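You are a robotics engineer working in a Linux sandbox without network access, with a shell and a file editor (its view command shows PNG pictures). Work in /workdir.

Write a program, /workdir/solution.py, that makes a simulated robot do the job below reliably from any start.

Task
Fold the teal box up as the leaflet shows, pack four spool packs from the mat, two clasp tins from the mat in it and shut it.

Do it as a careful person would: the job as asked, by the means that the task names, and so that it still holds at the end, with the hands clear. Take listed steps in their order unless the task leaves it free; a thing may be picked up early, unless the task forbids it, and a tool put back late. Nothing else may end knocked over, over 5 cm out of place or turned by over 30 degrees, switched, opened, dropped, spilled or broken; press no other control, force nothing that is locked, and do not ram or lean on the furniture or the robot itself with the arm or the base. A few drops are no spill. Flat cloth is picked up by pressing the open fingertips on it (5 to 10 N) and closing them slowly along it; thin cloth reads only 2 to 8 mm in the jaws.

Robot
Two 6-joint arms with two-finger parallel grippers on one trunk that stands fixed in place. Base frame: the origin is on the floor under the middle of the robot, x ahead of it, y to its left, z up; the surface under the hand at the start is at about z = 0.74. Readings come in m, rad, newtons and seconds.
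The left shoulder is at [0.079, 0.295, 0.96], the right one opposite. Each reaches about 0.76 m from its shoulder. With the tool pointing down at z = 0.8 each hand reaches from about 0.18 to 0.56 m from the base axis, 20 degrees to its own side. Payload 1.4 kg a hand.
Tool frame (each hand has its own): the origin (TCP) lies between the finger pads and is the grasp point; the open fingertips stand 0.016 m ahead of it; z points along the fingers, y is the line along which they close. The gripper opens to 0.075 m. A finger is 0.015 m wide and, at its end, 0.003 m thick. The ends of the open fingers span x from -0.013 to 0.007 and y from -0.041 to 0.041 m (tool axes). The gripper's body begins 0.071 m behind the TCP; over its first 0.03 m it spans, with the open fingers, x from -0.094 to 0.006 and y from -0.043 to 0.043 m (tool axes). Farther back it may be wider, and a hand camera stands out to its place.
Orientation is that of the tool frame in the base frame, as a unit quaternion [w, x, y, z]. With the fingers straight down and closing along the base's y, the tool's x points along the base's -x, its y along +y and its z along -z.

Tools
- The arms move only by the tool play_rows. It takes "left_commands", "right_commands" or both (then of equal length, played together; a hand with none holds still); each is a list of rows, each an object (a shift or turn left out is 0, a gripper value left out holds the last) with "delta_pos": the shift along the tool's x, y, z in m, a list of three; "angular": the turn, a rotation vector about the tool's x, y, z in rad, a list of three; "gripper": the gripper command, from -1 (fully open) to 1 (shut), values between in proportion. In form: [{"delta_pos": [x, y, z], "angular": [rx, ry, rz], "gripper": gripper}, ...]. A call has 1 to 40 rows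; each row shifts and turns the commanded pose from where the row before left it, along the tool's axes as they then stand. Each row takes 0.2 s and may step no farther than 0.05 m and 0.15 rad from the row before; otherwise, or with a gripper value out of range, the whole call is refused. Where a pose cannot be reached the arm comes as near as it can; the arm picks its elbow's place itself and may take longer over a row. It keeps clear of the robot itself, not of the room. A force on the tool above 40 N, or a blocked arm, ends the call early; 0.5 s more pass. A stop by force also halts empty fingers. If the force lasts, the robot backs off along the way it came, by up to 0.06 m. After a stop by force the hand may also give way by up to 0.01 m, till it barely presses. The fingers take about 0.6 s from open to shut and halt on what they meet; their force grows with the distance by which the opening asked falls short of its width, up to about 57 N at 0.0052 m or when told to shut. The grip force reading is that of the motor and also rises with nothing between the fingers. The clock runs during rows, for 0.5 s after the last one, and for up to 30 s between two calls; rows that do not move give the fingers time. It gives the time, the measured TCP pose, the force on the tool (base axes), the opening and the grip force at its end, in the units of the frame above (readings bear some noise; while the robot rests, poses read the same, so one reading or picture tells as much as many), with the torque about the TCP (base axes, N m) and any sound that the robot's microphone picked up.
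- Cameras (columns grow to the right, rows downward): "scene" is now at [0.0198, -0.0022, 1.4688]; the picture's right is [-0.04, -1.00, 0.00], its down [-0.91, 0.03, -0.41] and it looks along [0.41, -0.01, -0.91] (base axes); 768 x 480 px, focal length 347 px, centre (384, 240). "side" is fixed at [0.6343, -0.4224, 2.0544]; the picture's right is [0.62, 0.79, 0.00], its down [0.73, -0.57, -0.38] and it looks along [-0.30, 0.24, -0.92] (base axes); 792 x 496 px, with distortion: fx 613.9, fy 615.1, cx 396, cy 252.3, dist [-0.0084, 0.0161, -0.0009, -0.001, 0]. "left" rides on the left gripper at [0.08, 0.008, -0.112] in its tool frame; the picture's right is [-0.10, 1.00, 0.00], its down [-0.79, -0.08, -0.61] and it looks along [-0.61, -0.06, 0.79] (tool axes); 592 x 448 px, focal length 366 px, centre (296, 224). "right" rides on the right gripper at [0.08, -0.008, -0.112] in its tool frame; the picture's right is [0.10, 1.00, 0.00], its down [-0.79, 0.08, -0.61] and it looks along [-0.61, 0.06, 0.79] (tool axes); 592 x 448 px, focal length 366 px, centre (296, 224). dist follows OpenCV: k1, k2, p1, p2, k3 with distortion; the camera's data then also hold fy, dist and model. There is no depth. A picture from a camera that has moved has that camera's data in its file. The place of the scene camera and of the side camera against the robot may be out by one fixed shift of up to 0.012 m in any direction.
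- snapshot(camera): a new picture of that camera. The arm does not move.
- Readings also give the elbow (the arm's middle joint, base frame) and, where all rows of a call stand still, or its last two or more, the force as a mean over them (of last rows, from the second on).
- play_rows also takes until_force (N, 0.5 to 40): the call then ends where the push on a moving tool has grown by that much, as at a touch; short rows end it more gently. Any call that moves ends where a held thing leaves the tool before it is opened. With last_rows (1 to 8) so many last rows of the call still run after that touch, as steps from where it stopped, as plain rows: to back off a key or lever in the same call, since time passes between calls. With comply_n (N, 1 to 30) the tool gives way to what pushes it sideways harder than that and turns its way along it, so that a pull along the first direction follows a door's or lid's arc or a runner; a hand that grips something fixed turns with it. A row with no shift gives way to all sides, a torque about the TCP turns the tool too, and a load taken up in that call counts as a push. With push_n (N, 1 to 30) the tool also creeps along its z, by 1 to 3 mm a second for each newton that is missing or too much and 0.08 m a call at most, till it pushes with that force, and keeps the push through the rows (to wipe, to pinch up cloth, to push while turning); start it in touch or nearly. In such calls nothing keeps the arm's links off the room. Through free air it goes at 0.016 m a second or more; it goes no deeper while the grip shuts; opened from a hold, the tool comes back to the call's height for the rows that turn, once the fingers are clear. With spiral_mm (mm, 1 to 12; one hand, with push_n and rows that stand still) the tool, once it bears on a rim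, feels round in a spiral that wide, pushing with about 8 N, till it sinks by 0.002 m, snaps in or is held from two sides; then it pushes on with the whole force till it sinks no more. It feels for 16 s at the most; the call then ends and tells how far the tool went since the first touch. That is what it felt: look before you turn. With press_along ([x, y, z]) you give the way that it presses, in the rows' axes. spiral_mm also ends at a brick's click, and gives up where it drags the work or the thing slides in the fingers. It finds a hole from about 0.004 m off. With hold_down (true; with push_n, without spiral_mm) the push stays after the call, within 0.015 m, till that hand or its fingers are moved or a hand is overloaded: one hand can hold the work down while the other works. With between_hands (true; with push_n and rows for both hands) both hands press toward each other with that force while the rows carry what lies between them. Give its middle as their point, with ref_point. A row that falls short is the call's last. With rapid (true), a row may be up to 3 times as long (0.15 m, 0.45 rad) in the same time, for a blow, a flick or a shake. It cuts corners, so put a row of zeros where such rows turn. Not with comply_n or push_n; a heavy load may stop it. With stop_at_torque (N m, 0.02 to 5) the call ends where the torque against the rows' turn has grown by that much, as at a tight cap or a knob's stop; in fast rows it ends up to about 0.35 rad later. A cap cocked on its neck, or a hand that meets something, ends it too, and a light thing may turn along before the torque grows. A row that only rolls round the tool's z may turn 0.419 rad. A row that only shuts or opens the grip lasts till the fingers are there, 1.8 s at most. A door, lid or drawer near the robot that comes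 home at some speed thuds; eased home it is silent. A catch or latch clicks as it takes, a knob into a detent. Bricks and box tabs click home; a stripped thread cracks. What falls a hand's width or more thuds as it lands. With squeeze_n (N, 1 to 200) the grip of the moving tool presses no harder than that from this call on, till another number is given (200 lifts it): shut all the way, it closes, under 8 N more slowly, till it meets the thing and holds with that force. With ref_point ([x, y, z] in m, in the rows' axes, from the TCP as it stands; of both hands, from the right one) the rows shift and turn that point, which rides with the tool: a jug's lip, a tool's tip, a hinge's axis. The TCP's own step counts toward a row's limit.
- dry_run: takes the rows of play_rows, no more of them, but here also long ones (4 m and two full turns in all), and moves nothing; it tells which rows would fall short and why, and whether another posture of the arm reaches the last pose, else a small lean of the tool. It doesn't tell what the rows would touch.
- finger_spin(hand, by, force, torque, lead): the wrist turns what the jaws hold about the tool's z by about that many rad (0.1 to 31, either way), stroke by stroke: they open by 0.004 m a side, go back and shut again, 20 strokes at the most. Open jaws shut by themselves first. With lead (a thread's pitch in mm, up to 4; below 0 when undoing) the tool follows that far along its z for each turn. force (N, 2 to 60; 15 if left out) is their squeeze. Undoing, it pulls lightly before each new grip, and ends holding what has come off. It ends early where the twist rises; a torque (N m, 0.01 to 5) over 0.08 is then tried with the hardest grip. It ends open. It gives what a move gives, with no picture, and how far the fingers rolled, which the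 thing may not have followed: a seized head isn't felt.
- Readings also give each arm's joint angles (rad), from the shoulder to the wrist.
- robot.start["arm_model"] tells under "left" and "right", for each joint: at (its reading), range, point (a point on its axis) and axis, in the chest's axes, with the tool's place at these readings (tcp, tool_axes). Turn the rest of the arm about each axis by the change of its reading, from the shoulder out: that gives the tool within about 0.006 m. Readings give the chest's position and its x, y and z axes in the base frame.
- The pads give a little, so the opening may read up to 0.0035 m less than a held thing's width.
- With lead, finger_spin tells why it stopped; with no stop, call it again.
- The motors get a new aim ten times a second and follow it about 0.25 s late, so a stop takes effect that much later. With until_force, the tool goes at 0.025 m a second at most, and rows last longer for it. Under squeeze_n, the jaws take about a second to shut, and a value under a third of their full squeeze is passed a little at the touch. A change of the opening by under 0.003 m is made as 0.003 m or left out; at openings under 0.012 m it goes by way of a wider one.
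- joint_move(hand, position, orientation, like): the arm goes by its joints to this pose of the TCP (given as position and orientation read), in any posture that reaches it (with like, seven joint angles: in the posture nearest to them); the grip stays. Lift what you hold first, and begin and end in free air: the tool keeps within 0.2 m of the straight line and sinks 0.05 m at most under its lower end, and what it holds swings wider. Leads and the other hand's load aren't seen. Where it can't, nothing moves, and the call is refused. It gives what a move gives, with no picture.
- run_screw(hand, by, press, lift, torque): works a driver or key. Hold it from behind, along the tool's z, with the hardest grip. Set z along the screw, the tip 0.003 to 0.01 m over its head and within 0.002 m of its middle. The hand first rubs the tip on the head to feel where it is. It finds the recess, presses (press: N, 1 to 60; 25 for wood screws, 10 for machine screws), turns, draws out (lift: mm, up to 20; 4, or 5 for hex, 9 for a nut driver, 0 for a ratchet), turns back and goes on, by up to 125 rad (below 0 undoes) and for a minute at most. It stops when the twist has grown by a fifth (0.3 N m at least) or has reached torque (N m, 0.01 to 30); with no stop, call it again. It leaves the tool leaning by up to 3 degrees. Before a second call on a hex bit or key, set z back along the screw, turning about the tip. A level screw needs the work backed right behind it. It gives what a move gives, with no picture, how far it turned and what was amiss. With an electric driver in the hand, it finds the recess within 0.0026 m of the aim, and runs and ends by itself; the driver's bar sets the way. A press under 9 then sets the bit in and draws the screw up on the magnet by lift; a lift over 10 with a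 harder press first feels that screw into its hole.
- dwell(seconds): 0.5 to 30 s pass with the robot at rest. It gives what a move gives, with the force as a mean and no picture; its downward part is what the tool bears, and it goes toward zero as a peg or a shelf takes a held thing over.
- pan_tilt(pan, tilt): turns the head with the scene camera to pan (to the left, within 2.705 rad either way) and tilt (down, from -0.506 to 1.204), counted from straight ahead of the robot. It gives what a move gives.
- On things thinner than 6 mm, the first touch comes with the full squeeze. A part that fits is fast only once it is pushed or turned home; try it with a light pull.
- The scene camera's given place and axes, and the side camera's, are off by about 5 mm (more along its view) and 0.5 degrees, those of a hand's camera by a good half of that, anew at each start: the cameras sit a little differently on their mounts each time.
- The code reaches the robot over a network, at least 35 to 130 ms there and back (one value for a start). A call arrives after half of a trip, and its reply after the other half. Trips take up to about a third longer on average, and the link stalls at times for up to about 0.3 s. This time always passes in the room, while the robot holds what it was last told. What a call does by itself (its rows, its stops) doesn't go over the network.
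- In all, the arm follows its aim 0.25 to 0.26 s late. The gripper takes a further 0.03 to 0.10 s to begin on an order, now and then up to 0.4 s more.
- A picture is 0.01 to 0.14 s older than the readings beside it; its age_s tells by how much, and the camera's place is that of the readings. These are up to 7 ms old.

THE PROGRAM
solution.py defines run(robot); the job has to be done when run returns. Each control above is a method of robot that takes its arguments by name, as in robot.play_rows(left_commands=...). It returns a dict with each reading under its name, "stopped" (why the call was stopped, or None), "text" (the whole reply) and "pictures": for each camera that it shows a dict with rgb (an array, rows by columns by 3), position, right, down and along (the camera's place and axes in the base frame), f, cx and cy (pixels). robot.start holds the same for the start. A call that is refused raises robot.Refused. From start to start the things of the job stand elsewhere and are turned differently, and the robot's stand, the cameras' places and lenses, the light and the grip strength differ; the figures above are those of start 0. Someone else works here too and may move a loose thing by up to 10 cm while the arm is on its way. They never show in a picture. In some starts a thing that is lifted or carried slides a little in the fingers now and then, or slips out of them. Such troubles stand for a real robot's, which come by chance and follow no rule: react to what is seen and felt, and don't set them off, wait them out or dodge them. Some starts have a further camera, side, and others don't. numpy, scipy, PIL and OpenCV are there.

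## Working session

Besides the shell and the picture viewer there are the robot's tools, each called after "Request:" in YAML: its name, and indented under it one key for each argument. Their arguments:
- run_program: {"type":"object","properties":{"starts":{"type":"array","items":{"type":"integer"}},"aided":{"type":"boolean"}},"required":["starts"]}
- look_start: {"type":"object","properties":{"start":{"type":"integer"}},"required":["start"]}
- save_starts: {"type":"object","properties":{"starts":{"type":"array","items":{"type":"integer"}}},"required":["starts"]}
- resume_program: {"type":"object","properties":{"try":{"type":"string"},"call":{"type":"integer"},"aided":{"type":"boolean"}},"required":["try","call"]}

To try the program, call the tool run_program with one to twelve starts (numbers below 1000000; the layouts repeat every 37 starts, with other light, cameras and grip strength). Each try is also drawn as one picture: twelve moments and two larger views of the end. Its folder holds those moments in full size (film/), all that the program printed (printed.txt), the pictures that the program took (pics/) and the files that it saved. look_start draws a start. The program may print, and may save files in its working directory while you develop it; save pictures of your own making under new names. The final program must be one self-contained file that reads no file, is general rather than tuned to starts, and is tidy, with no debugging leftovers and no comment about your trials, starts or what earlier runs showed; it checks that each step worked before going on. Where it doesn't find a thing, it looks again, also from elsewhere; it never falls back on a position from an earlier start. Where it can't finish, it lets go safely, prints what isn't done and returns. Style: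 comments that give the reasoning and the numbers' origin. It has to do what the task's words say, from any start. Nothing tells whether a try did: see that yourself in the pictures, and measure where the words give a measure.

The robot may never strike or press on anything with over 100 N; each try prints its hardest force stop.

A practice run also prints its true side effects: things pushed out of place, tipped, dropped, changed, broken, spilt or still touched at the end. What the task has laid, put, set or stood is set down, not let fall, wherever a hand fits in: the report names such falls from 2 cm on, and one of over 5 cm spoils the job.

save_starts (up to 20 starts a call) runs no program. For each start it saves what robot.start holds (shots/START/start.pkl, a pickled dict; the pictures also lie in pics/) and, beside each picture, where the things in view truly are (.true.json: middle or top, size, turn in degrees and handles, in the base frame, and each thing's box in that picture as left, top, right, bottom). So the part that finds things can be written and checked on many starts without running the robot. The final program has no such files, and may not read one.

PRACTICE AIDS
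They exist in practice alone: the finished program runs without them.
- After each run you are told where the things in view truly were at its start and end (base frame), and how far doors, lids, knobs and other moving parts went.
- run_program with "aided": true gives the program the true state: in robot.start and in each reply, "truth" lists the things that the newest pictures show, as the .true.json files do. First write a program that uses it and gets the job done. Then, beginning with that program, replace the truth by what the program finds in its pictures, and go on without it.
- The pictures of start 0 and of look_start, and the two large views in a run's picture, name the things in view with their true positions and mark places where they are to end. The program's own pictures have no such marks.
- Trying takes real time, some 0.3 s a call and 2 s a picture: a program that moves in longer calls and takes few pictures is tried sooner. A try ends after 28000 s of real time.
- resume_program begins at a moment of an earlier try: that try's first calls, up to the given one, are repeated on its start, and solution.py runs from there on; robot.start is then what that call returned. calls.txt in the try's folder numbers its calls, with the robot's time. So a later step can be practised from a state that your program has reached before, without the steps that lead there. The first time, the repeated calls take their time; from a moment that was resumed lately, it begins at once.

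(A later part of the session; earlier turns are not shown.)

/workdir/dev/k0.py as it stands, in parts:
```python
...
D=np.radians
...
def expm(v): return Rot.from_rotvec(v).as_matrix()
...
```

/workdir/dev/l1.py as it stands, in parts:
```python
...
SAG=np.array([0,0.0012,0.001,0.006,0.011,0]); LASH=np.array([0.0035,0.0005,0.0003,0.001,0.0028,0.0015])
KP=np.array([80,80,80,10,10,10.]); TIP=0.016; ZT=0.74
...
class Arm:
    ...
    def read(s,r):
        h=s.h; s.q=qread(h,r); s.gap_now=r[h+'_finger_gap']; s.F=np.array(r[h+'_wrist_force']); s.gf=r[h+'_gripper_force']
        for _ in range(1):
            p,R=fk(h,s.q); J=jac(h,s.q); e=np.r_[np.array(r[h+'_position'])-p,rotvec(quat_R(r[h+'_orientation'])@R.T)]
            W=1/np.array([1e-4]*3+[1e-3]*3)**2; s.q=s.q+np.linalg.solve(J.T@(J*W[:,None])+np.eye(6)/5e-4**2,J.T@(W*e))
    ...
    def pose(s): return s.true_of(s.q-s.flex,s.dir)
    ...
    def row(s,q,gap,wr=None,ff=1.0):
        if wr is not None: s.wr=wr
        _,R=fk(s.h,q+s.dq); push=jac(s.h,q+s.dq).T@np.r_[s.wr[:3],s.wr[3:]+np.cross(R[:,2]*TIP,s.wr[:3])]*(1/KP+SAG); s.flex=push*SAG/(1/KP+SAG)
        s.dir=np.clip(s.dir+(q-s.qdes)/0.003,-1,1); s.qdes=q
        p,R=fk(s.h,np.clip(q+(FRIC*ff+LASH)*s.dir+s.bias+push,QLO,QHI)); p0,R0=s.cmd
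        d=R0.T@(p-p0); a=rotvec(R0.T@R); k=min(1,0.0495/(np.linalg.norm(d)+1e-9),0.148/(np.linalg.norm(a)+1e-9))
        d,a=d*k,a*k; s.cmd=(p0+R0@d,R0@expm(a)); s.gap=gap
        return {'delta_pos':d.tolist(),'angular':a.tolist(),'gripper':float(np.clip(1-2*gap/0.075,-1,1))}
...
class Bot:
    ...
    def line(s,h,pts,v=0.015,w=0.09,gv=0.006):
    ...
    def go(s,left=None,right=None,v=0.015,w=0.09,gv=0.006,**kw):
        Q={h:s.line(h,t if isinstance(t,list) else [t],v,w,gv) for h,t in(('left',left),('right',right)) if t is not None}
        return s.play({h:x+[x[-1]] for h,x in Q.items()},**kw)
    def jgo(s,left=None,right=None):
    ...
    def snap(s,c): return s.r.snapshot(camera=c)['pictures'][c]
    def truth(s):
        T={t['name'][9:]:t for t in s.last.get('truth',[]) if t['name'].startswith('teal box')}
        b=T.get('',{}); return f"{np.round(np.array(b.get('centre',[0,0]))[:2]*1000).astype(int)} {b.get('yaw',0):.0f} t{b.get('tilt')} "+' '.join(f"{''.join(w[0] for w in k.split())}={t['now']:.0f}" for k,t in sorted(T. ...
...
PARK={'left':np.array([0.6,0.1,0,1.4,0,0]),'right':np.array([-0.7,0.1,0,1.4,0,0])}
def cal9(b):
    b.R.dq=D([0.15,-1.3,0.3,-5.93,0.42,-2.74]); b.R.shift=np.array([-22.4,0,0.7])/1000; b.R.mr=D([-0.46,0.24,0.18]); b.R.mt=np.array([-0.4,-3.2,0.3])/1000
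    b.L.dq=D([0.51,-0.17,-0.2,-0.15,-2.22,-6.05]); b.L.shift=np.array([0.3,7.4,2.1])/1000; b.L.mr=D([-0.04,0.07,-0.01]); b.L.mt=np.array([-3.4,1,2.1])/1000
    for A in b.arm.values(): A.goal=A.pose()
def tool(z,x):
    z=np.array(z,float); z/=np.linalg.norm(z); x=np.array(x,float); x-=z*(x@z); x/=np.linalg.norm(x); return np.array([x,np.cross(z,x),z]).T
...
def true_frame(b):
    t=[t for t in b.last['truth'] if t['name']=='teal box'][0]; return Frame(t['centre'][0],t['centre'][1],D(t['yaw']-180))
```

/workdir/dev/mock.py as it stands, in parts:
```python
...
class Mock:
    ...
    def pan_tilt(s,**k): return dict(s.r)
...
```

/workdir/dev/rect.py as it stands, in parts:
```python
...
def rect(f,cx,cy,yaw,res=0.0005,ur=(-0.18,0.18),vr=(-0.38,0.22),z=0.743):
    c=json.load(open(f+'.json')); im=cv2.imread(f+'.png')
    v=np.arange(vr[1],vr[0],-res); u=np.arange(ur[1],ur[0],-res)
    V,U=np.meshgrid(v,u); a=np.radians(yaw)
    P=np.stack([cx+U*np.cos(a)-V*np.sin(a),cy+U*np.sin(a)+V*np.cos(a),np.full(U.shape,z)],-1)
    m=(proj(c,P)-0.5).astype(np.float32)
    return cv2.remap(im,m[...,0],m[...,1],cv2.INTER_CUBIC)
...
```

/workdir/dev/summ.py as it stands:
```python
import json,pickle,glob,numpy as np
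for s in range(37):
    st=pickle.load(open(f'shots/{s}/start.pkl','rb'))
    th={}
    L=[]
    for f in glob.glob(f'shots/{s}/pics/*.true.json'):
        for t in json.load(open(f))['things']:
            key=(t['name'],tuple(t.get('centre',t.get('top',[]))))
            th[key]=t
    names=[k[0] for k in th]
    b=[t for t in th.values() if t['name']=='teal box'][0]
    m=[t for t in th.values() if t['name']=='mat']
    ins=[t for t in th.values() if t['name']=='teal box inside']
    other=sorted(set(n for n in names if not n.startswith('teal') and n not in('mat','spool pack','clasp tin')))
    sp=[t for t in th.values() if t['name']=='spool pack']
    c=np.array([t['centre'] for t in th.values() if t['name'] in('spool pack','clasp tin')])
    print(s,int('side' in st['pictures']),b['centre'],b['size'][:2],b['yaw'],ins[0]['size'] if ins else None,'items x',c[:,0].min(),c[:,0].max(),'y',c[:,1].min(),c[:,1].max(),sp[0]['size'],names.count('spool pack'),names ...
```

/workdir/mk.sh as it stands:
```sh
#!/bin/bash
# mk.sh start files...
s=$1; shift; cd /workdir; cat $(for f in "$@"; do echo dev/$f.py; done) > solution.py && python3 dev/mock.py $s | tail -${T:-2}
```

View /workdir/runs/025_start9/film.png

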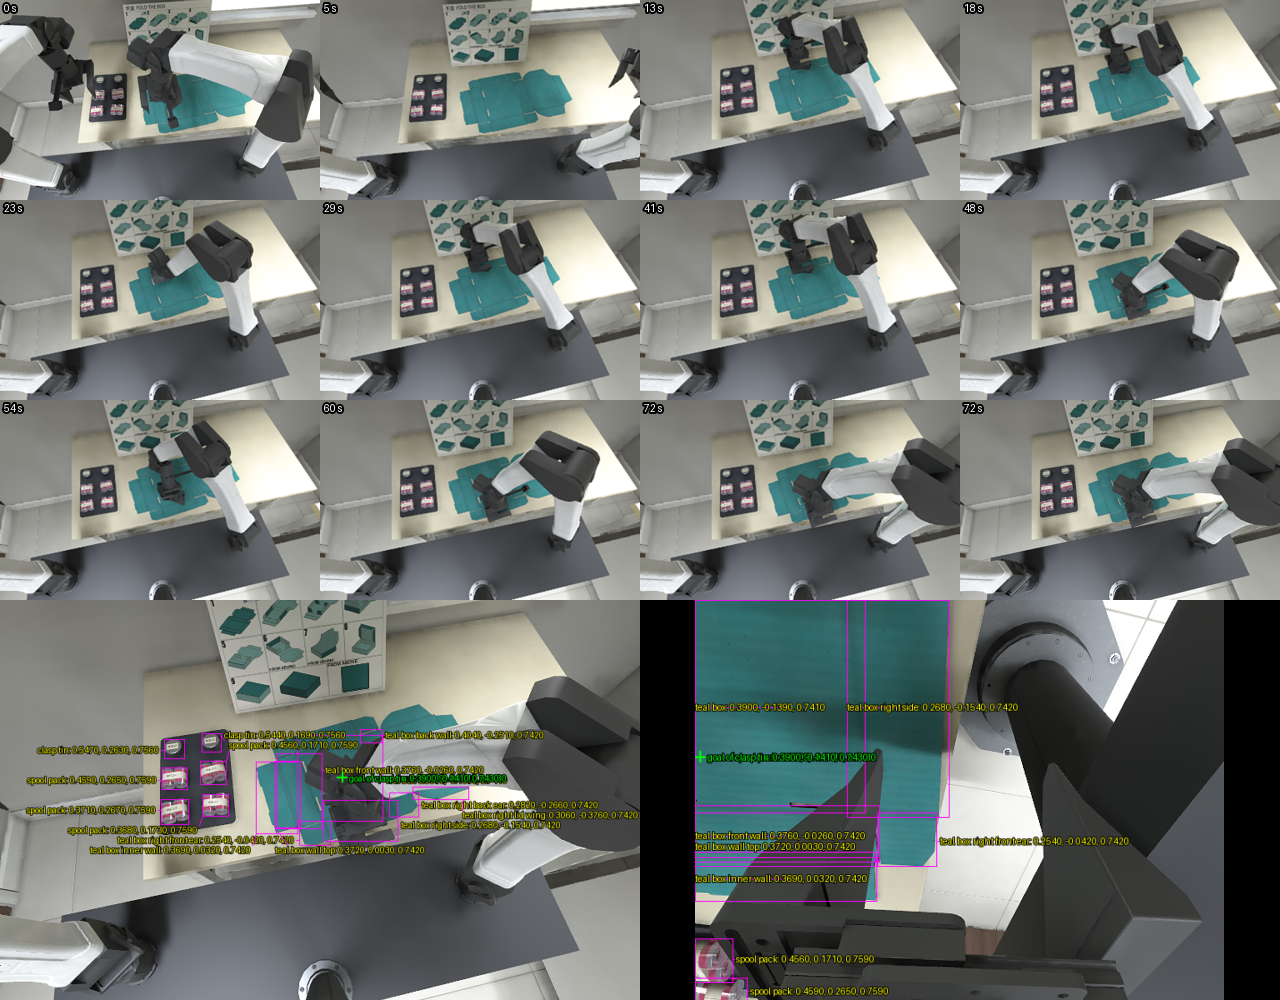

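```bash
cd /workdir && python3 - <<'E'
import re
s=open('dev/l1.py').read()
s=s.replace("*(1/KP+SAG); s.flex=push*SAG/(1/KP+SAG)","/KP")
open('dev/l1.py','w').write(s)
E
cat > dev/f1.py <<'E'
def ang(b,name): return ([t['now'] for t in b.last['truth'] if t['name']=='teal box '+name]+[0])[0]
UP=np.array([0,0,1.])
class Crease:
    def __init__(s,o,e,x,L):
        s.o,s.e,s.L=np.array(o),np.array(e),L; s.a=np.cross(e,UP); s.R0=tool(-UP,x); s.sy=np.sign(s.R0[:,1]@e)
    def inner(s,d,t,g,N,dz=0,cmd=None,k=1,H=0):
        R=expm(s.a*D(t))@s.R0; half=R[:,1]*s.sy*(g+0.003)/2; F=-UP*N-s.e*H
        return (s.o-s.e*d+UP*(0.003+dz+0.002*max(0,np.sin(D(t))))+half,R,g if cmd is None else cmd,np.r_[F,np.cross(-half*k,F)])
    def tip(s,A):
        p,R=A.pose(); q=p-R[:,1]*s.sy*(A.gap_now+0.003)/2-s.o
        return -q@s.e,q[2],np.degrees(np.arctan2(R[:,2]@s.e,-R[:,2]@UP))
def tell(b,C,tag,h='right'):
    A=b.arm[h]; d,z,t=C.tip(A); print(b.n,tag,'d%.0f z%.0f t%.1f g%.1f/%.0f Fz%.0f'%(d*1000,z*1000,t,A.gap_now*1000,A.gf,A.F[2]),b.truth())
def stroke(b,C,t0,t1,d=0.018,S=12,N=20,H=3,step=10,target=120):
    A=b.R
    b.jgo(right=C.inner(d,t0,0.075,0,0.03))
    b.go(right=[C.inner(d,t0,0.075,0),C.inner(d,t0,0.075,0,-0.008),C.inner(d,t0,0.075,N,k=0.6)],v=0.005); tell(b,C,'press')
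    g=C.L+d-0.003
    b.go(right=[C.inner(d,t0,g,N,k=0.8,H=H),C.inner(d,t0,g,N,cmd=g-0.016,H=H)],gv=0.004,squeeze_n=S); tell(b,C,'shut')
    t=t0
    while t<t1:
        g=A.gap_now; d,z,_=C.tip(A); t=min(t1,t+step); A.gap=0
        b.go(right=C.inner(d,t,g,N-max(0,t-15)*0.2,cmd=0,H=H),w=0.05); tell(b,C,'t%.0f'%t)
    g=A.gap_now; d,z,t=C.tip(A); A.gap=g
    b.go(right=C.inner(d,t,min(0.075,g+0.03),6),gv=0.015,squeeze_n=200); b.go(right=C.inner(0.015,0,0.075,0,0.02)); tell(b,C,'let go')
    return g<0.01
E
cat > dev/e14.py <<'E'
def run(robot):
    np.set_printoptions(precision=4,suppress=True,linewidth=200)
    b=Bot(robot); cal9(b)
    b.jgo(left=PARK['left'],right=PARK['right']); b.r.pan_tilt(pan=-0.2,tilt=1.152); b.snap('scene')
    for sg,t1 in((1,50),(-1,36)):
        def crease():
            B=true_frame(b); return Crease(B.p(sg*0.0965,-0.01,0),sg*B.u,-B.v,0.053)
        for k in range(3):
            if stroke(b,crease(),-2.5,t1,step=13): break
        p,R=b.R.goal; b.go(right=(p+UP*0.05-np.array([0.04,0,0]),R))
E
./mk.sh 9 k0 l1 f1 e14
```

```text
22 let go d16 z27 t-1.7 g75.0/0 Fz0 [ 397 -143] -173 t0 
calls 21
```

Request:
run_program:
  starts: [9]
  aided: true

```text
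start 9: the program crashed; ended at 24 s after 9 calls; force stops 0; side effects: order box is still touched; picture: runs/026_start9/film.png
truly, at the start (base frame, m): teal box middle [0.397, -0.143, 0.741], turned -173.0 degrees; spool pack middle [0.456, 0.171, 0.759], turned -85.0 degrees; teal box inside top [0.397, -0.145, 0.743], turned -173.0 degrees; spool pack middle [0.368, 0.173, 0.759], turned -96.0 degrees; spool pack middle [0.371, 0.267, 0.759], turned -87.0 degrees; spool pack middle [0.459, 0.265, 0.759], turned -93.0 degrees; clasp tin middle [0.544, 0.169, 0.756], turned -91.0 degrees; clasp tin middle [0.547, 0.263, 0.756], turned -91.0 degrees; teal box right front ear middle [0.262, -0.046, 0.741], turned to -0.0 degrees (shut 90.0, open 0.0); teal box wall top middle [0.38, -0.001, 0.741], turned to -0.0 degrees (shut 90.0, open 0.0); teal box front wall middle [0.384, -0.03, 0.741], turned to -0.0 degrees (shut 90.0, open 0.0); teal box inner wall middle [0.377, 0.028, 0.741], turned to -0.0 degrees (shut 90.0, open 0.0); teal box right side middle [0.275, -0.157, 0.741], turned to 0.0 degrees (shut 90.0, open 0.0); mat middle [0.457, 0.218, 0.742], turned -91.0 degrees; teal box right back ear middle [0.288, -0.269, 0.741], turned to 0.0 degrees (shut 90.0, open 0.0); teal box left front ear middle [0.506, -0.017, 0.741], turned to -0.0 degrees (shut 90.0, open 0.0)
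truly, at the end (base frame, m): teal box middle [0.389, -0.143, 0.741], turned -173.0 degrees; spool pack middle [0.456, 0.171, 0.759], turned -85.0 degrees; teal box inside top [0.389, -0.145, 0.743], turned -173.0 degrees; spool pack middle [0.368, 0.173, 0.759], turned -96.0 degrees; spool pack middle [0.371, 0.267, 0.759], turned -87.0 degrees; spool pack middle [0.459, 0.265, 0.759], turned -93.0 degrees; clasp tin middle [0.544, 0.169, 0.756], turned -91.0 degrees; clasp tin middle [0.547, 0.263, 0.756], turned -91.0 degrees; teal box left side middle [0.511, -0.128, 0.742], turned to 0.2 degrees (shut 90.0, open 0.0); teal box left back ear middle [0.525, -0.24, 0.742], turned to 0.2 degrees (shut 90.0, open 0.0); teal box back wall middle [0.403, -0.256, 0.742], turned to 0.0 degrees (shut 90.0, open 0.0); teal box left front ear middle [0.498, -0.017, 0.742], turned to 0.1 degrees (shut 90.0, open 0.0); teal box front wall middle [0.376, -0.031, 0.742], turned to 0.2 degrees (shut 90.0, open 0.0); teal box wall top middle [0.372, -0.001, 0.742], turned to -0.0 degrees (shut 90.0, open 0.0); teal box right side middle [0.267, -0.158, 0.742], turned to 0.0 degrees (shut 90.0, open 0.0); teal box inner wall middle [0.368, 0.028, 0.742], turned to -0.0 degrees (shut 90.0, open 0.0)
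truly, parts that move: teal box right front ear turns from 90 (shut) to 0 (open) degrees: -0 at the start, -0 to -0 on the way, -0 at the end; teal box wall top turns from 90 (shut) to 0 (open) degrees: -0 at the start, -0 to -0 on the way, -0 at the end; teal box front wall turns from 90 (shut) to 0 (open) degrees: -0 at the start, -0 to 0.2 on the way, 0.2 at the end; teal box inner wall turns from 90 (shut) to 0 (open) degrees: -0 at the start, -0 to -0 on the way, -0 at the end; teal box right side turns from 90 (shut) to 0 (open) degrees: 0 at the start, 0 to 0 on the way, 0 at the end; teal box right back ear turns from 90 (shut) to 0 (open) degrees: 0 at the start, 0 to 0 on the way, 0 at the end; teal box left front ear turns from 90 (shut) to 0 (open) degrees: -0 at the start, -0 to 0.1 on the way, 0.1 at the end; teal box right lid wing turns from 90 (shut) to 0 (open) degrees: 0 at the start, 0 to 0 on the way, 0 at the end
5 press d30 z7 t-4.8 g74.4/0 Fz17 [ 398 -143] -173 t0 
6 shut d14 z3 t-2.7 g51.5/0 Fz18 [ 397 -143] -173 t0 
7 t10 d3 z8 t11.0 g23.3/0 Fz20 [ 397 -143] -173 t0 
8 t24 d17 z-1 t18.7 g0.0/41 Fz18 [ 398 -142] -173 t0 
   ! 9 stopped in row 6 (right hand): the arm was blocked (hand on something outside); the commanded pose is now the measured one
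Traceback (most recent call last):
  File "solution.py", line 190, in run
    if stroke(b,crease(),-2.5,t1,step=13): break
       ~~~~~~^^^^^^^^^^^^^^^^^^^^^^^^^^^^
  File "solution.py", line 178, in stroke
    b.go(right=C.inner(d,t,g,N-max(0,t-15)*0.2,cmd=0,H=H),w=0.05); tell(b,C,'t%.0f'%t)
    ~~~~^^^^^^^^^^^^^^^^^^^^^^^^^^^^^^^^^^^^^^^^^^^^^^^^^^^^^^^^^
  File "solution.py", line 119, in go
    return s.play({h:x+[x[-1]] for h,x in Q.items()},**kw)
           ~~~~~~^^^^^^^^^^^^^^^^^^^^^^^^^^^^^^^^^^^^^^^^^
  File "solution.py", line 104, in play
    raise RuntimeError('stopped')
RuntimeError: stopped
```

```bash
cd /workdir && cat > dev/e15.py <<'E'
def run(robot):
    np.set_printoptions(precision=1,suppress=True,linewidth=200)
    b=Bot(robot); cal9(b); A=b.R; f=open('out.txt','w')
    b.jgo(left=PARK['left'],right=PARK['right']); b.r.pan_tilt(pan=-0.2,tilt=1.152); b.snap('scene')
    def rec(tag):
        d,z,t=C.tip(A); p,R=A.pose()
        print(b.n,tag,'d%.1f z%.1f t%.1f v%.1f'%(d*1000,z*1000,t,(p-A.goal[0])@C.a*1000),'F',A.F,'dq',(A.q-A.qdes)*1000,'dir',A.dir.round().astype(int),b.truth()[:12],file=f,flush=True)
    for sg in(1,-1):
      for t0,k,deep in((-2.5,0.6,0.003),(-2.5,0,0.003),(-2.5,0.6,0.008),(-5,-1,0.005),(1,1,0.003)):
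        B=true_frame(b); C=Crease(B.p(sg*0.0965,-0.01,0),sg*B.u,-B.v,0.053); d=0.015
        print('--',sg,t0,k,deep,file=f)
        b.jgo(right=C.inner(d,t0,0.075,0,0.03)); rec('above')
        b.go(right=C.inner(d,t0,0.075,0,0.005),v=0.005); rec('near ')
        b.go(right=C.inner(d,t0,0.075,0,-deep),v=0.003); rec('touch')
        b.go(right=C.inner(d,t0,0.075,9,-deep,k=k)); rec('9 N  ')
        b.go(right=C.inner(d,t0,0.075,18,-deep,k=k)); rec('18 N ')
        if deep==0.003 and k==0.6: b.snap('right')
        b.go(right=[C.inner(d,t0,0.075,0,-deep,k=k),C.inner(d,t0,0.075,0,0.03)])
        if deep==0.003 and k==0.6: b.snap('right')
E
./mk.sh 9 k0 l1 f1 e15
```

```text
Traceback (most recent call last):
  File "/workdir/dev/mock.py", line 26, in <module>
    m=Mock(int(sys.argv[1])); runpy.run_path('/workdir/solution.py')['run'](m); print('calls',m.n)
                              ~~~~~~~~~~~~~~~~~~~~~~~~~~~~~~~~~~~~~~~~~~~~~^^^
  File "/workdir/solution.py", line 193, in run
    b.jgo(right=C.inner(d,t0,0.075,0,0.03)); rec('above')
    ~~~~~^^^^^^^^^^^^^^^^^^^^^^^^^^^^^^^^^^
  File "/workdir/solution.py", line 125, in jgo
    if q is None or (q<QLO).any() or (q>QHI).any(): raise RuntimeError(f'unreachable {h} {t} {q}')
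                                                    ^^^^^^^^^^^^^^^^^^^^^^^^^^^^^^^^^^^^^^^^^^^^^^
RuntimeError: unreachable right (array([ 0.5, -0.1,  0.8]), array([[ 0.1, -1. , -0.1],
       [-1. , -0.1, -0. ],
       [-0. ,  0.1, -1. ]]), 0.075, array([-0., -0., -0.,  0., -0.,  0.])) None
```

Request:
run_program:
  starts: [9]
  aided: true

```text
start 9: the program crashed; ended at 32 s after 17 calls; force stops 0; side effects: none; picture: runs/027_start9/film.png
truly, at the start (base frame, m): teal box middle [0.397, -0.143, 0.741], turned -173.0 degrees; spool pack middle [0.456, 0.171, 0.759], turned -85.0 degrees; teal box inside top [0.397, -0.145, 0.743], turned -173.0 degrees; spool pack middle [0.368, 0.173, 0.759], turned -96.0 degrees; spool pack middle [0.371, 0.267, 0.759], turned -87.0 degrees; spool pack middle [0.459, 0.265, 0.759], turned -93.0 degrees; clasp tin middle [0.544, 0.169, 0.756], turned -91.0 degrees; clasp tin middle [0.547, 0.263, 0.756], turned -91.0 degrees; teal box right front ear middle [0.262, -0.046, 0.741], turned to -0.0 degrees (shut 90.0, open 0.0); teal box wall top middle [0.38, -0.001, 0.741], turned to -0.0 degrees (shut 90.0, open 0.0); teal box front wall middle [0.384, -0.03, 0.741], turned to -0.0 degrees (shut 90.0, open 0.0); teal box inner wall middle [0.377, 0.028, 0.741], turned to -0.0 degrees (shut 90.0, open 0.0); teal box right side middle [0.275, -0.157, 0.741], turned to 0.0 degrees (shut 90.0, open 0.0); mat middle [0.457, 0.218, 0.742], turned -91.0 degrees; teal box right back ear middle [0.288, -0.269, 0.741], turned to 0.0 degrees (shut 90.0, open 0.0); teal box left front ear middle [0.506, -0.017, 0.741], turned to -0.0 degrees (shut 90.0, open 0.0)
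truly, at the end (base frame, m): teal box middle [0.407, -0.139, 0.741], turned -173.0 degrees; spool pack middle [0.456, 0.171, 0.759], turned -85.0 degrees; teal box inside top [0.407, -0.141, 0.743], turned -173.0 degrees; spool pack middle [0.368, 0.173, 0.759], turned -96.0 degrees; spool pack middle [0.371, 0.267, 0.759], turned -87.0 degrees; spool pack middle [0.459, 0.265, 0.759], turned -93.0 degrees; clasp tin middle [0.544, 0.169, 0.756], turned -91.0 degrees; clasp tin middle [0.547, 0.263, 0.756], turned -91.0 degrees; teal box left side middle [0.529, -0.125, 0.741], turned to -0.0 degrees (shut 90.0, open 0.0); teal box left back ear middle [0.542, -0.237, 0.742], turned to 0.4 degrees (shut 90.0, open 0.0); teal box left front ear middle [0.516, -0.013, 0.742], turned to 0.2 degrees (shut 90.0, open 0.0); teal box back wall middle [0.42, -0.252, 0.742], turned to 0.0 degrees (shut 90.0, open 0.0); teal box front wall middle [0.393, -0.027, 0.742], turned to 0.0 degrees (shut 90.0, open 0.0); teal box wall top middle [0.39, 0.003, 0.742], turned to -0.0 degrees (shut 90.0, open 0.0); leaflet middle [0.726, -0.112, 0.873], turned -91.0 degrees; teal box inner wall middle [0.387, 0.032, 0.742], turned to -0.0 degrees (shut 90.0, open 0.0)
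truly, parts that move: teal box right front ear turns from 90 (shut) to 0 (open) degrees: -0 at the start, -0 to -0 on the way, -0 at the end; teal box wall top turns from 90 (shut) to 0 (open) degrees: -0 at the start, -0 to -0 on the way, -0 at the end; teal box front wall turns from 90 (shut) to 0 (open) degrees: -0 at the start, -0 to -0 on the way, 0 at the end; teal box inner wall turns from 90 (shut) to 0 (open) degrees: -0 at the start, -0 to -0 on the way, -0 at the end; teal box right side turns from 90 (shut) to 0 (open) degrees: 0 at the start, 0 to 0 on the way, 0 at the end; teal box right back ear turns from 90 (shut) to 0 (open) degrees: 0 at the start, 0 to 0 on the way, 0 at the end; teal box left front ear turns from 90 (shut) to 0 (open) degrees: -0 at the start, -0 to 0.2 on the way, 0.2 at the end; teal box right lid wing turns from 90 (shut) to 0 (open) degrees: 0 at the start, 0 to 0 on the way, 0 at the end
Traceback (most recent call last):
  File "solution.py", line 193, in run
    b.jgo(right=C.inner(d,t0,0.075,0,0.03)); rec('above')
    ~~~~~^^^^^^^^^^^^^^^^^^^^^^^^^^^^^^^^^^
  File "solution.py", line 125, in jgo
    if q is None or (q<QLO).any() or (q>QHI).any(): raise RuntimeError(f'unreachable {h} {t} {q}')
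                                                    ^^^^^^^^^^^^^^^^^^^^^^^^^^^^^^^^^^^^^^^^^^^^^^
RuntimeError: unreachable right (array([ 0.5, -0.1,  0.8]), array([[ 0.1, -1. , -0. ],
       [-1. , -0.1, -0. ],
       [-0. ,  0. , -1. ]]), 0.075, array([-0., -0., -0.,  0., -0.,  0.])) None
```

```bash
cd /workdir && cat runs/027*/out.txt | tr -s ' ' | sed 's/\[ /[/g'
```

```text
-- 1 -2.5 0.6 0.003
4 above d15.3 z42.3 t-2.3 v-3.2 F [3.8 1.3 1.7] dq [10.2 -6.4 -23.9 27.4 0. -1.4] dir [1 1 -1 1 1 -1] [397 -143] 
5 near d21.4 z7.4 t-3.5 v-1.8 F [-9.6 -4.3 2.2] dq [11. -11.9 32.6 -2. 0.4 -2.6] dir [1 1 1 -1 1 -1] [397 -143] 
6 touch d21.8 z7.2 t-3.5 v-1.4 F [-12.8 -5. 6.6] dq [10.7 -28. 34.2 11.9 0.2 -2.7] dir [1 1 1 -1 1 -1] [397 -143] 
7 9 N d24.6 z7.0 t-4.2 v-0.9 F [-12.9 -4.6 15.6] dq [10.7 -25.3 32.2 23.3 2.3 -2.8] dir [1 1 1 -1 1 -1] [397 -143] 
8 18 N d27.4 z6.8 t-4.6 v1.5 F [-13. -4.3 24.8] dq [10.8 -33.2 52.9 20.7 -6.7 2.3] dir [1 1 1 -1 1 -1] [397 -143] 
-- 1 -2.5 0 0.003
12 above d15.6 z37.3 t-3.0 v-3.3 F [6.2 2.3 -2.7] dq [11.4 55.4 -127.8 82.8 -1.9 -5. ] dir [1 -1 -1 1 1 -1] [397 -143] 
13 near d10.0 z22.3 t-0.8 v-5.6 F [-13.5 -4.7 7.2] dq [13.1 -34.8 8.5 -4.3 -3.2 -4.9] dir [1 1 1 -1 1 -1] [397 -143] 
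14 touch d30.4 z9.7 t-5.4 v0.9 F [-14.9 -6.7 6. ] dq [13.4 -26. 31.3 50.1 -5.3 -4.5] dir [1 1 1 -1 1 -1] [404 -140] 
15 9 N d33.5 z9.8 t-6.0 v1.9 F [-13.9 -5.2 16.3] dq [13.2 -31.5 44.9 53. -5.1 -2.5] dir [1 1 1 -1 1 -1] [405 -140] 
16 18 N d36.0 z10.2 t-6.7 v3.0 F [-11.9 -4.1 25.9] dq [12.5 -26. 36.1 68.7 -5.3 2.3] dir [1 1 1 -1 1 -1] [405 -140] 
-- 1 -2.5 0.6 0.008
```

```bash
cd /workdir; python3 dev/summ.py; cat dev/rect.py; cat dev/m0.py
```

```text
0 1 [0.339, -0.163, 0.741] [0.193, 0.173] 158.0 [0.166, 0.136] items x 0.257 0.446 y 0.1 0.22 [0.058, 0.044, 0.029] 4 2 [] 0.9599
1 1 [0.434, -0.23, 0.741] [0.193, 0.173] -179.0 [0.166, 0.136] items x 0.359 0.545 y 0.055 0.169 [0.058, 0.044, 0.029] 4 2 [] 0.96
2 1 [0.476, -0.126, 0.741] [0.193, 0.173] -170.0 [0.166, 0.136] items x 0.412 0.602 y 0.145 0.268 [0.058, 0.044, 0.029] 4 2 [] 0.9601
3 1 [0.349, -0.203, 0.741] [0.193, 0.173] -166.0 [0.166, 0.136] items x 0.368 0.551 y 0.114 0.222 [0.058, 0.044, 0.029] 4 2 [] 0.9599
4 1 [0.399, -0.215, 0.741] [0.193, 0.173] -170.0 [0.166, 0.136] items x 0.322 0.503 y 0.105 0.21 [0.058, 0.044, 0.029] 4 2 [] 0.9601
5 1 [0.398, -0.197, 0.741] [0.193, 0.173] -156.0 [0.166, 0.136] items x 0.289 0.481 y 0.077 0.207 [0.058, 0.044, 0.029] 4 2 [] 0.9601
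6 1 [0.43, -0.085, 0.741] [0.193, 0.173] 157.0 [0.166, 0.136] items x 0.319 0.506 y 0.21 0.327 [0.058, 0.044, 0.029] 4 2 [] 0.96
7 1 [0.479, -0.304, 0.741] [0.193, 0.173] 174.0 [0.166, 0.136] items x 0.379 0.562 y -0.003 0.104 [0.058, 0.044, 0.029] 4 2 [] 0.9598
8 1 [0.472, -0.091, 0.741] [0.193, 0.173] 168.0 [0.166, 0.136] items x 0.425 0.606 y 0.18 0.283 [0.058, 0.044, 0.029] 4 2 [] 0.9601
9 1 [0.397, -0.143, 0.741] [0.193, 0.173] -173.0 [0.166, 0.136] items x 0.368 0.547 y 0.169 0.267 [0.058, 0.044, 0.029] 4 2 [] 0.96
10 1 [0.405, -0.212, 0.741] [0.193, 0.173] -173.0 [0.166, 0.136] items x 0.316 0.498 y 0.126 0.232 [0.058, 0.044, 0.029] 4 2 [] 0.9598
11 1 [0.385, -0.275, 0.741] [0.193, 0.173] 178.0 [0.166, 0.136] items x 0.264 0.448 y -0.026 0.084 [0.058, 0.044, 0.029] 4 2 [] 0.9601
12 1 [0.422, -0.184, 0.741] [0.193, 0.173] 159.0 [0.166, 0.136] items x 0.372 0.563 y 0.076 0.2 [0.058, 0.044, 0.029] 4 2 [] 0.96
13 1 [0.489, -0.252, 0.741] [0.193, 0.173] 159.0 [0.166, 0.136] items x 0.434 0.626 y 0.055 0.182 [0.058, 0.044, 0.029] 4 2 [] 0.9598
14 1 [0.458, -0.199, 0.741] [0.193, 0.173] 174.0 [0.166, 0.136] items x 0.4 0.58 y 0.096 0.197 [0.058, 0.044, 0.029] 4 2 [] 0.96
15 1 [0.406, -0.151, 0.741] [0.193, 0.173] -179.0 [0.166, 0.136] items x 0.359 0.541 y 0.151 0.257 [0.058, 0.044, 0.029] 4 2 [] 0.96
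16 1 [0.532, -0.23, 0.741] [0.193, 0.173] 155.0 [0.166, 0.136] items x 0.422 0.601 y 0.088 0.187 [0.058, 0.044, 0.029] 4 2 [] 0.9601
17 1 [0.483, -0.115, 0.741] [0.193, 0.173] 167.0 [0.166, 0.136] items x 0.438 0.614 y 0.159 0.253 [0.058, 0.044, 0.029] 4 2 [] 0.9598
18 1 [0.496, -0.102, 0.741] [0.193, 0.173] 163.0 [0.166, 0.136] items x 0.427 0.621 y 0.146 0.278 [0.058, 0.044, 0.029] 4 2 [] 0.96
19 1 [0.486, -0.226, 0.741] [0.193, 0.173] 177.0 [0.166, 0.136] items x 0.426 0.604 y 0.054 0.151 [0.058, 0.044, 0.029] 4 2 [] 0.9601
20 1 [0.482, -0.147, 0.741] [0.193, 0.173] -163.0 [0.166, 0.136] items x 0.423 0.613 y 0.149 0.273 [0.058, 0.044, 0.029] 4 2 [] 0.9601
21 1 [0.433, -0.264, 0.741] [0.193, 0.173] 171.0 [0.166, 0.136] items x 0.299 0.481 y 0.03 0.136 [0.058, 0.044, 0.029] 4 2 [] 0.96
22 1 [0.485, -0.14, 0.741] [0.193, 0.173] -177.0 [0.166, 0.136] items x 0.432 0.628 y 0.144 0.288 [0.058, 0.044, 0.029] 4 2 [] 0.96
23 1 [0.429, -0.212, 0.741] [0.193, 0.173] 150.0 [0.166, 0.136] items x 0.358 0.554 y 0.034 0.179 [0.058, 0.044, 0.029] 4 2 [] 0.9598
24 1 [0.329, -0.153, 0.741] [0.193, 0.173] -165.0 [0.166, 0.136] items x 0.284 0.463 y 0.103 0.203 [0.058, 0.044, 0.029] 4 2 [] 0.96
25 1 [0.427, -0.149, 0.741] [0.193, 0.173] 157.0 [0.166, 0.136] items x 0.306 0.491 y 0.172 0.283 [0.058, 0.044, 0.029] 4 2 [] 0.96
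26 1 [0.488, -0.292, 0.741] [0.193, 0.173] -167.0 [0.166, 0.136] items x 0.475 0.662 y -0.001 0.118 [0.058, 0.044, 0.029] 4 2 [] 0.96
27 1 [0.532, -0.216, 0.741] [0.193, 0.173] 155.0 [0.166, 0.136] items x 0.429 0.618 y 0.105 0.227 [0.058, 0.044, 0.029] 4 2 [] 0.96
28 1 [0.41, -0.137, 0.741] [0.193, 0.173] 169.0 [0.166, 0.136] items x 0.343 0.523 y 0.151 0.253 [0.058, 0.044, 0.029] 4 2 [] 0.96
29 1 [0.528, -0.12, 0.741] [0.193, 0.173] 168.0 [0.166, 0.136] items x 0.462 0.656 y 0.135 0.271 [0.058, 0.044, 0.029] 4 2 [] 0.96
30 1 [0.466, -0.22, 0.741] [0.193, 0.173] -170.0 [0.166, 0.136] items x 0.381 0.569 y 0.038 0.158 [0.058, 0.044, 0.029] 4 2 [] 0.96
31 1 [0.335, -0.193, 0.741] [0.193, 0.173] 154.0 [0.166, 0.136] items x 0.268 0.454 y 0.095 0.209 [0.058, 0.044, 0.029] 4 2 [] 0.96
32 1 [0.362, -0.269, 0.741] [0.193, 0.173] 179.0 [0.166, 0.136] items x 0.312 0.488 y 0.067 0.162 [0.058, 0.044, 0.029] 4 2 [] 0.96
33 1 [0.388, -0.264, 0.741] [0.193, 0.173] -173.0 [0.166, 0.136] items x 0.366 0.552 y 0.062 0.177 [0.058, 0.044, 0.029] 4 2 [] 0.9603
34 1 [0.506, -0.214, 0.741] [0.193, 0.173] 160.0 [0.166, 0.136] items x 0.425 0.606 y 0.075 0.179 [0.058, 0.044, 0.029] 4 2 [] 0.96
35 1 [0.442, -0.265, 0.741] [0.193, 0.173] 155.0 [0.166, 0.136] items x 0.335 0.529 y -0.005 0.132 [0.058, 0.044, 0.029] 4 2 [] 0.9598
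36 1 [0.367, -0.198, 0.741] [0.193, 0.173] -175.0 [0.166, 0.136] items x 0.28 0.459 y 0.131 0.231 [0.058, 0.044, 0.029] 4 2 [] 0.9599
import json,numpy as np,cv2,sys
def proj(c,P):
    d=P-np.array(c['position']); x=d@np.array(c['right']); y=d@np.array(c['down']); z=d@np.array(c['along'])
    x=x/z;y=y/z
    if 'dist' in c:
        k1,k2,p1,p2,k3=c['dist']; r2=x*x+y*y; f=1+k1*r2+k2*r2*r2+k3*r2**3
        x,y=x*f+2*p1*x*y+p2*(r2+2*x*x), y*f+p1*(r2+2*y*y)+2*p2*x*y
    return np.stack([c['cx']+c['f']*x,c['cy']+c.get('fy',c['f'])*y],-1)
def rect(f,cx,cy,yaw,res=0.0005,ur=(-0.18,0.18),vr=(-0.38,0.22),z=0.743):
    c=json.load(open(f+'.json')); im=cv2.imread(f+'.png')
    v=np.arange(vr[1],vr[0],-res); u=np.arange(ur[1],ur[0],-res)
    V,U=np.meshgrid(v,u); a=np.radians(yaw)
    P=np.stack([cx+U*np.cos(a)-V*np.sin(a),cy+U*np.sin(a)+V*np.cos(a),np.full(U.shape,z)],-1)
    m=(proj(c,P)-0.5).astype(np.float32)
    return cv2.remap(im,m[...,0],m[...,1],cv2.INTER_CUBIC)
if __name__=='__main__':
    o=rect('runs/003_start0/pics/004_side',0.339,-0.163,-22.3,res=0.0004)
    cv2.imwrite('view/a.png',o)
exec(open('/workdir/dev/k0.py').read())
np.set_printoptions(precision=4,suppress=True,linewidth=200)
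HALF=np.array([(0.0355,0.1973),(0.038,0.2002),(0.069,0.2002),(0.071,0.1973),(0.0906,0.1973),(0.0935,0.1463),(0.0935,0.1400),(0.098,0.1400),(0.098,0.092),(0.0965,0.0845),(0.0995,0.0845),(0.0995,0.1424),(0.1375,0.1424),(0.1475,0.124),(0.1475,0.0835),(0.1495,0.0835),
 (0.1495,-0.0835),(0.1475,-0.0835),(0.1475,-0.124),(0.1375,-0.1424),(0.0995,-0.1424),(0.0995,-0.0845),(0.0965,-0.0845),(0.0965,-0.14),(0.093,-0.14),(0.093,-0.146),(0.101,-0.1474),(0.110,-0.153),(0.1194,-0.164),(0.1367,-0.1946),(0.1367,-0.2778),(0.093,-0.295),(0.093,-0.303),(0.0876,-0.303),(0.0757,-0.3473)])
OUT=np.vstack([HALF,HALF[::-1]*[-1,1]])
SLOTS=[np.array([(s*0.035,0.0772),(s*0.0715,0.0772),(s*0.0715,0.082),(s*0.035,0.082)])[::-s] for s in (1,-1)]
def cam_R(c): return np.array([c['right'],c['down'],c['along']]).T
def project(c,P,R=None,t=None):
    R=cam_R(c) if R is None else R; t=c['position'] if t is None else t
    X=(P-t)@R; z=np.maximum(X[...,2],1e-3); return np.stack([c['cx']-0.5+c['f']*X[...,0]/z,c['cy']-0.5+c['f']*X[...,1]/z],-1)
def tealness(rgb):
    a=rgb.astype(np.float32); return (a[...,1]+a[...,2])/2-a[...,0]
def toworld(uv,pose,z=0.743):
    c,s=np.cos(pose[2]),np.sin(pose[2]); return np.c_[pose[0]+c*uv[:,0]-s*uv[:,1],pose[1]+s*uv[:,0]+c*uv[:,1],np.full(len(uv),z)]
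def samples(polys,step=0.004):
    P=[];N=[];I=[]
    for k,poly in enumerate(polys):
        for i in range(len(poly)):
            a,b=poly[i],poly[(i+1)%len(poly)]; L=np.linalg.norm(b-a); n=int(L/step)
            for j in range(n):
                P.append(a+(b-a)*(j+.5)/n); d=(b-a)/L; N.append([-d[1],d[0]]); I.append((k,i))
    return np.array(P),np.array(N),np.array(I)
def search(T,V,px,nrm,rng,thr=8):
    s=np.arange(-rng-3,rng+3.01,0.5); X=px[:,None]+nrm[:,None]*s[None,:,None]; X=X.astype(np.float32)
    t=cv2.remap(T,X[...,0],X[...,1],cv2.INTER_LINEAR,borderValue=np.nan); v=cv2.remap(V,X[...,0],X[...,1],cv2.INTER_LINEAR)
    g=np.nan_to_num(t[:,4:-8]-t[:,8:-4],nan=0); g=np.where(v[:,12:]>0,g,0); ss=s[6:-6]
    k=np.argmax(g*np.exp(-(ss/rng)**2*0.5),1).clip(1,len(ss)-2); i=np.arange(len(k)); a,b,c=g[i,k-1],g[i,k],g[i,k+1]
    off=ss[k]+0.5*np.clip(0.5*(a-c)/np.minimum(a-2*b+c,-1e-6),-1,1)
    return off,b>thr
def fitcam(c,pose,P2,N2,R=None,t=None,ranges=(40,40,25,15,8,4,3,3)):
    T=cv2.GaussianBlur(tealness(c['rgb']),(0,0),0.7); V=((c['rgb'][...,0]>95)|(T>15)).astype(np.float32)
    R=cam_R(c) if R is None else R; u,_,vt=np.linalg.svd(R); R=u@vt; t=c['position'].copy() if t is None else t
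    P=toworld(P2,pose); Pn=toworld(P2+N2*1e-4,pose); Pt=toworld(P2+N2[:,::-1]*[1,-1]*1e-4,pose); x=np.zeros(6); R0,t0=R,t
    for rg in ranges:
        px=project(c,P,R,t); tn=project(c,Pt,R,t)-px; n=tn[:,::-1]*[1,-1]; n/=np.linalg.norm(n,axis=1)[:,None]; n*=np.sign(((project(c,Pn,R,t)-px)*n).sum(1))[:,None]
        off,ok=search(T,V,px.clip(-1000,2000),n,rg); ok&=((P-t)@R)[:,2]>0.02
        tg=px+n*off[:,None]
        for it in range(5):
            f=lambda x:((project(c,P,R0@expm(x[:3]),t0+x[3:])-tg)*n).sum(1)
            r=f(x); J=np.array([(f(x+np.eye(6)[i]*1e-5)-r)/1e-5 for i in range(6)]).T
            sg=max(0.5,rg/4); w=ok/(1+(r/sg)**2)/sg**2*0.2; L=np.diag(1/np.array([.06]*3+[.015]*3)**2)
            Hh=J.T@(J*w[:,None])+L; x=x-np.linalg.solve(Hh,J.T@(w*r)+L@x)
        R,t=R0@expm(x[:3]),t0+x[3:]
    r=f(x); return R,t,r,ok,np.linalg.inv(Hh),tg
```

```bash
cd /workdir && cat > dev/t8.py <<'E'
import sys; sys.path.insert(0,'dev')
from rect import *
import os
ims=[]
for n in [int(a) for a in sys.argv[1:]]:
    f=f'shots/{n}/pics/000_scene'
    o=rect(f,0,0,0,res=0.003,ur=(0.05,0.95),vr=(-0.9,0.6),z=0.74)
    for x in (0.2,0.3,0.4,0.5,0.6,0.7): cv2.line(o,(0,int((0.95-x)/0.003)),(500,int((0.95-x)/0.003)),(0,0,255) if x==0.4 else (255,160,0),1)
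    for y in (0.3,0,-0.3,-0.6): cv2.line(o,(int((0.6-y)/0.003),0),(int((0.6-y)/0.003),300),(255,160,0),1)
    cv2.putText(o,str(n),(5,25),0,0.8,(0,0,255),2); ims.append(o)
cv2.imwrite('view/a.png',np.vstack([np.hstack(ims[i:i+3]) for i in range(0,len(ims),3)]))
E
python3 dev/t8.py 16 27 29 34 26 18 7 13 20 0 24 6
```

```text
(no output)
```

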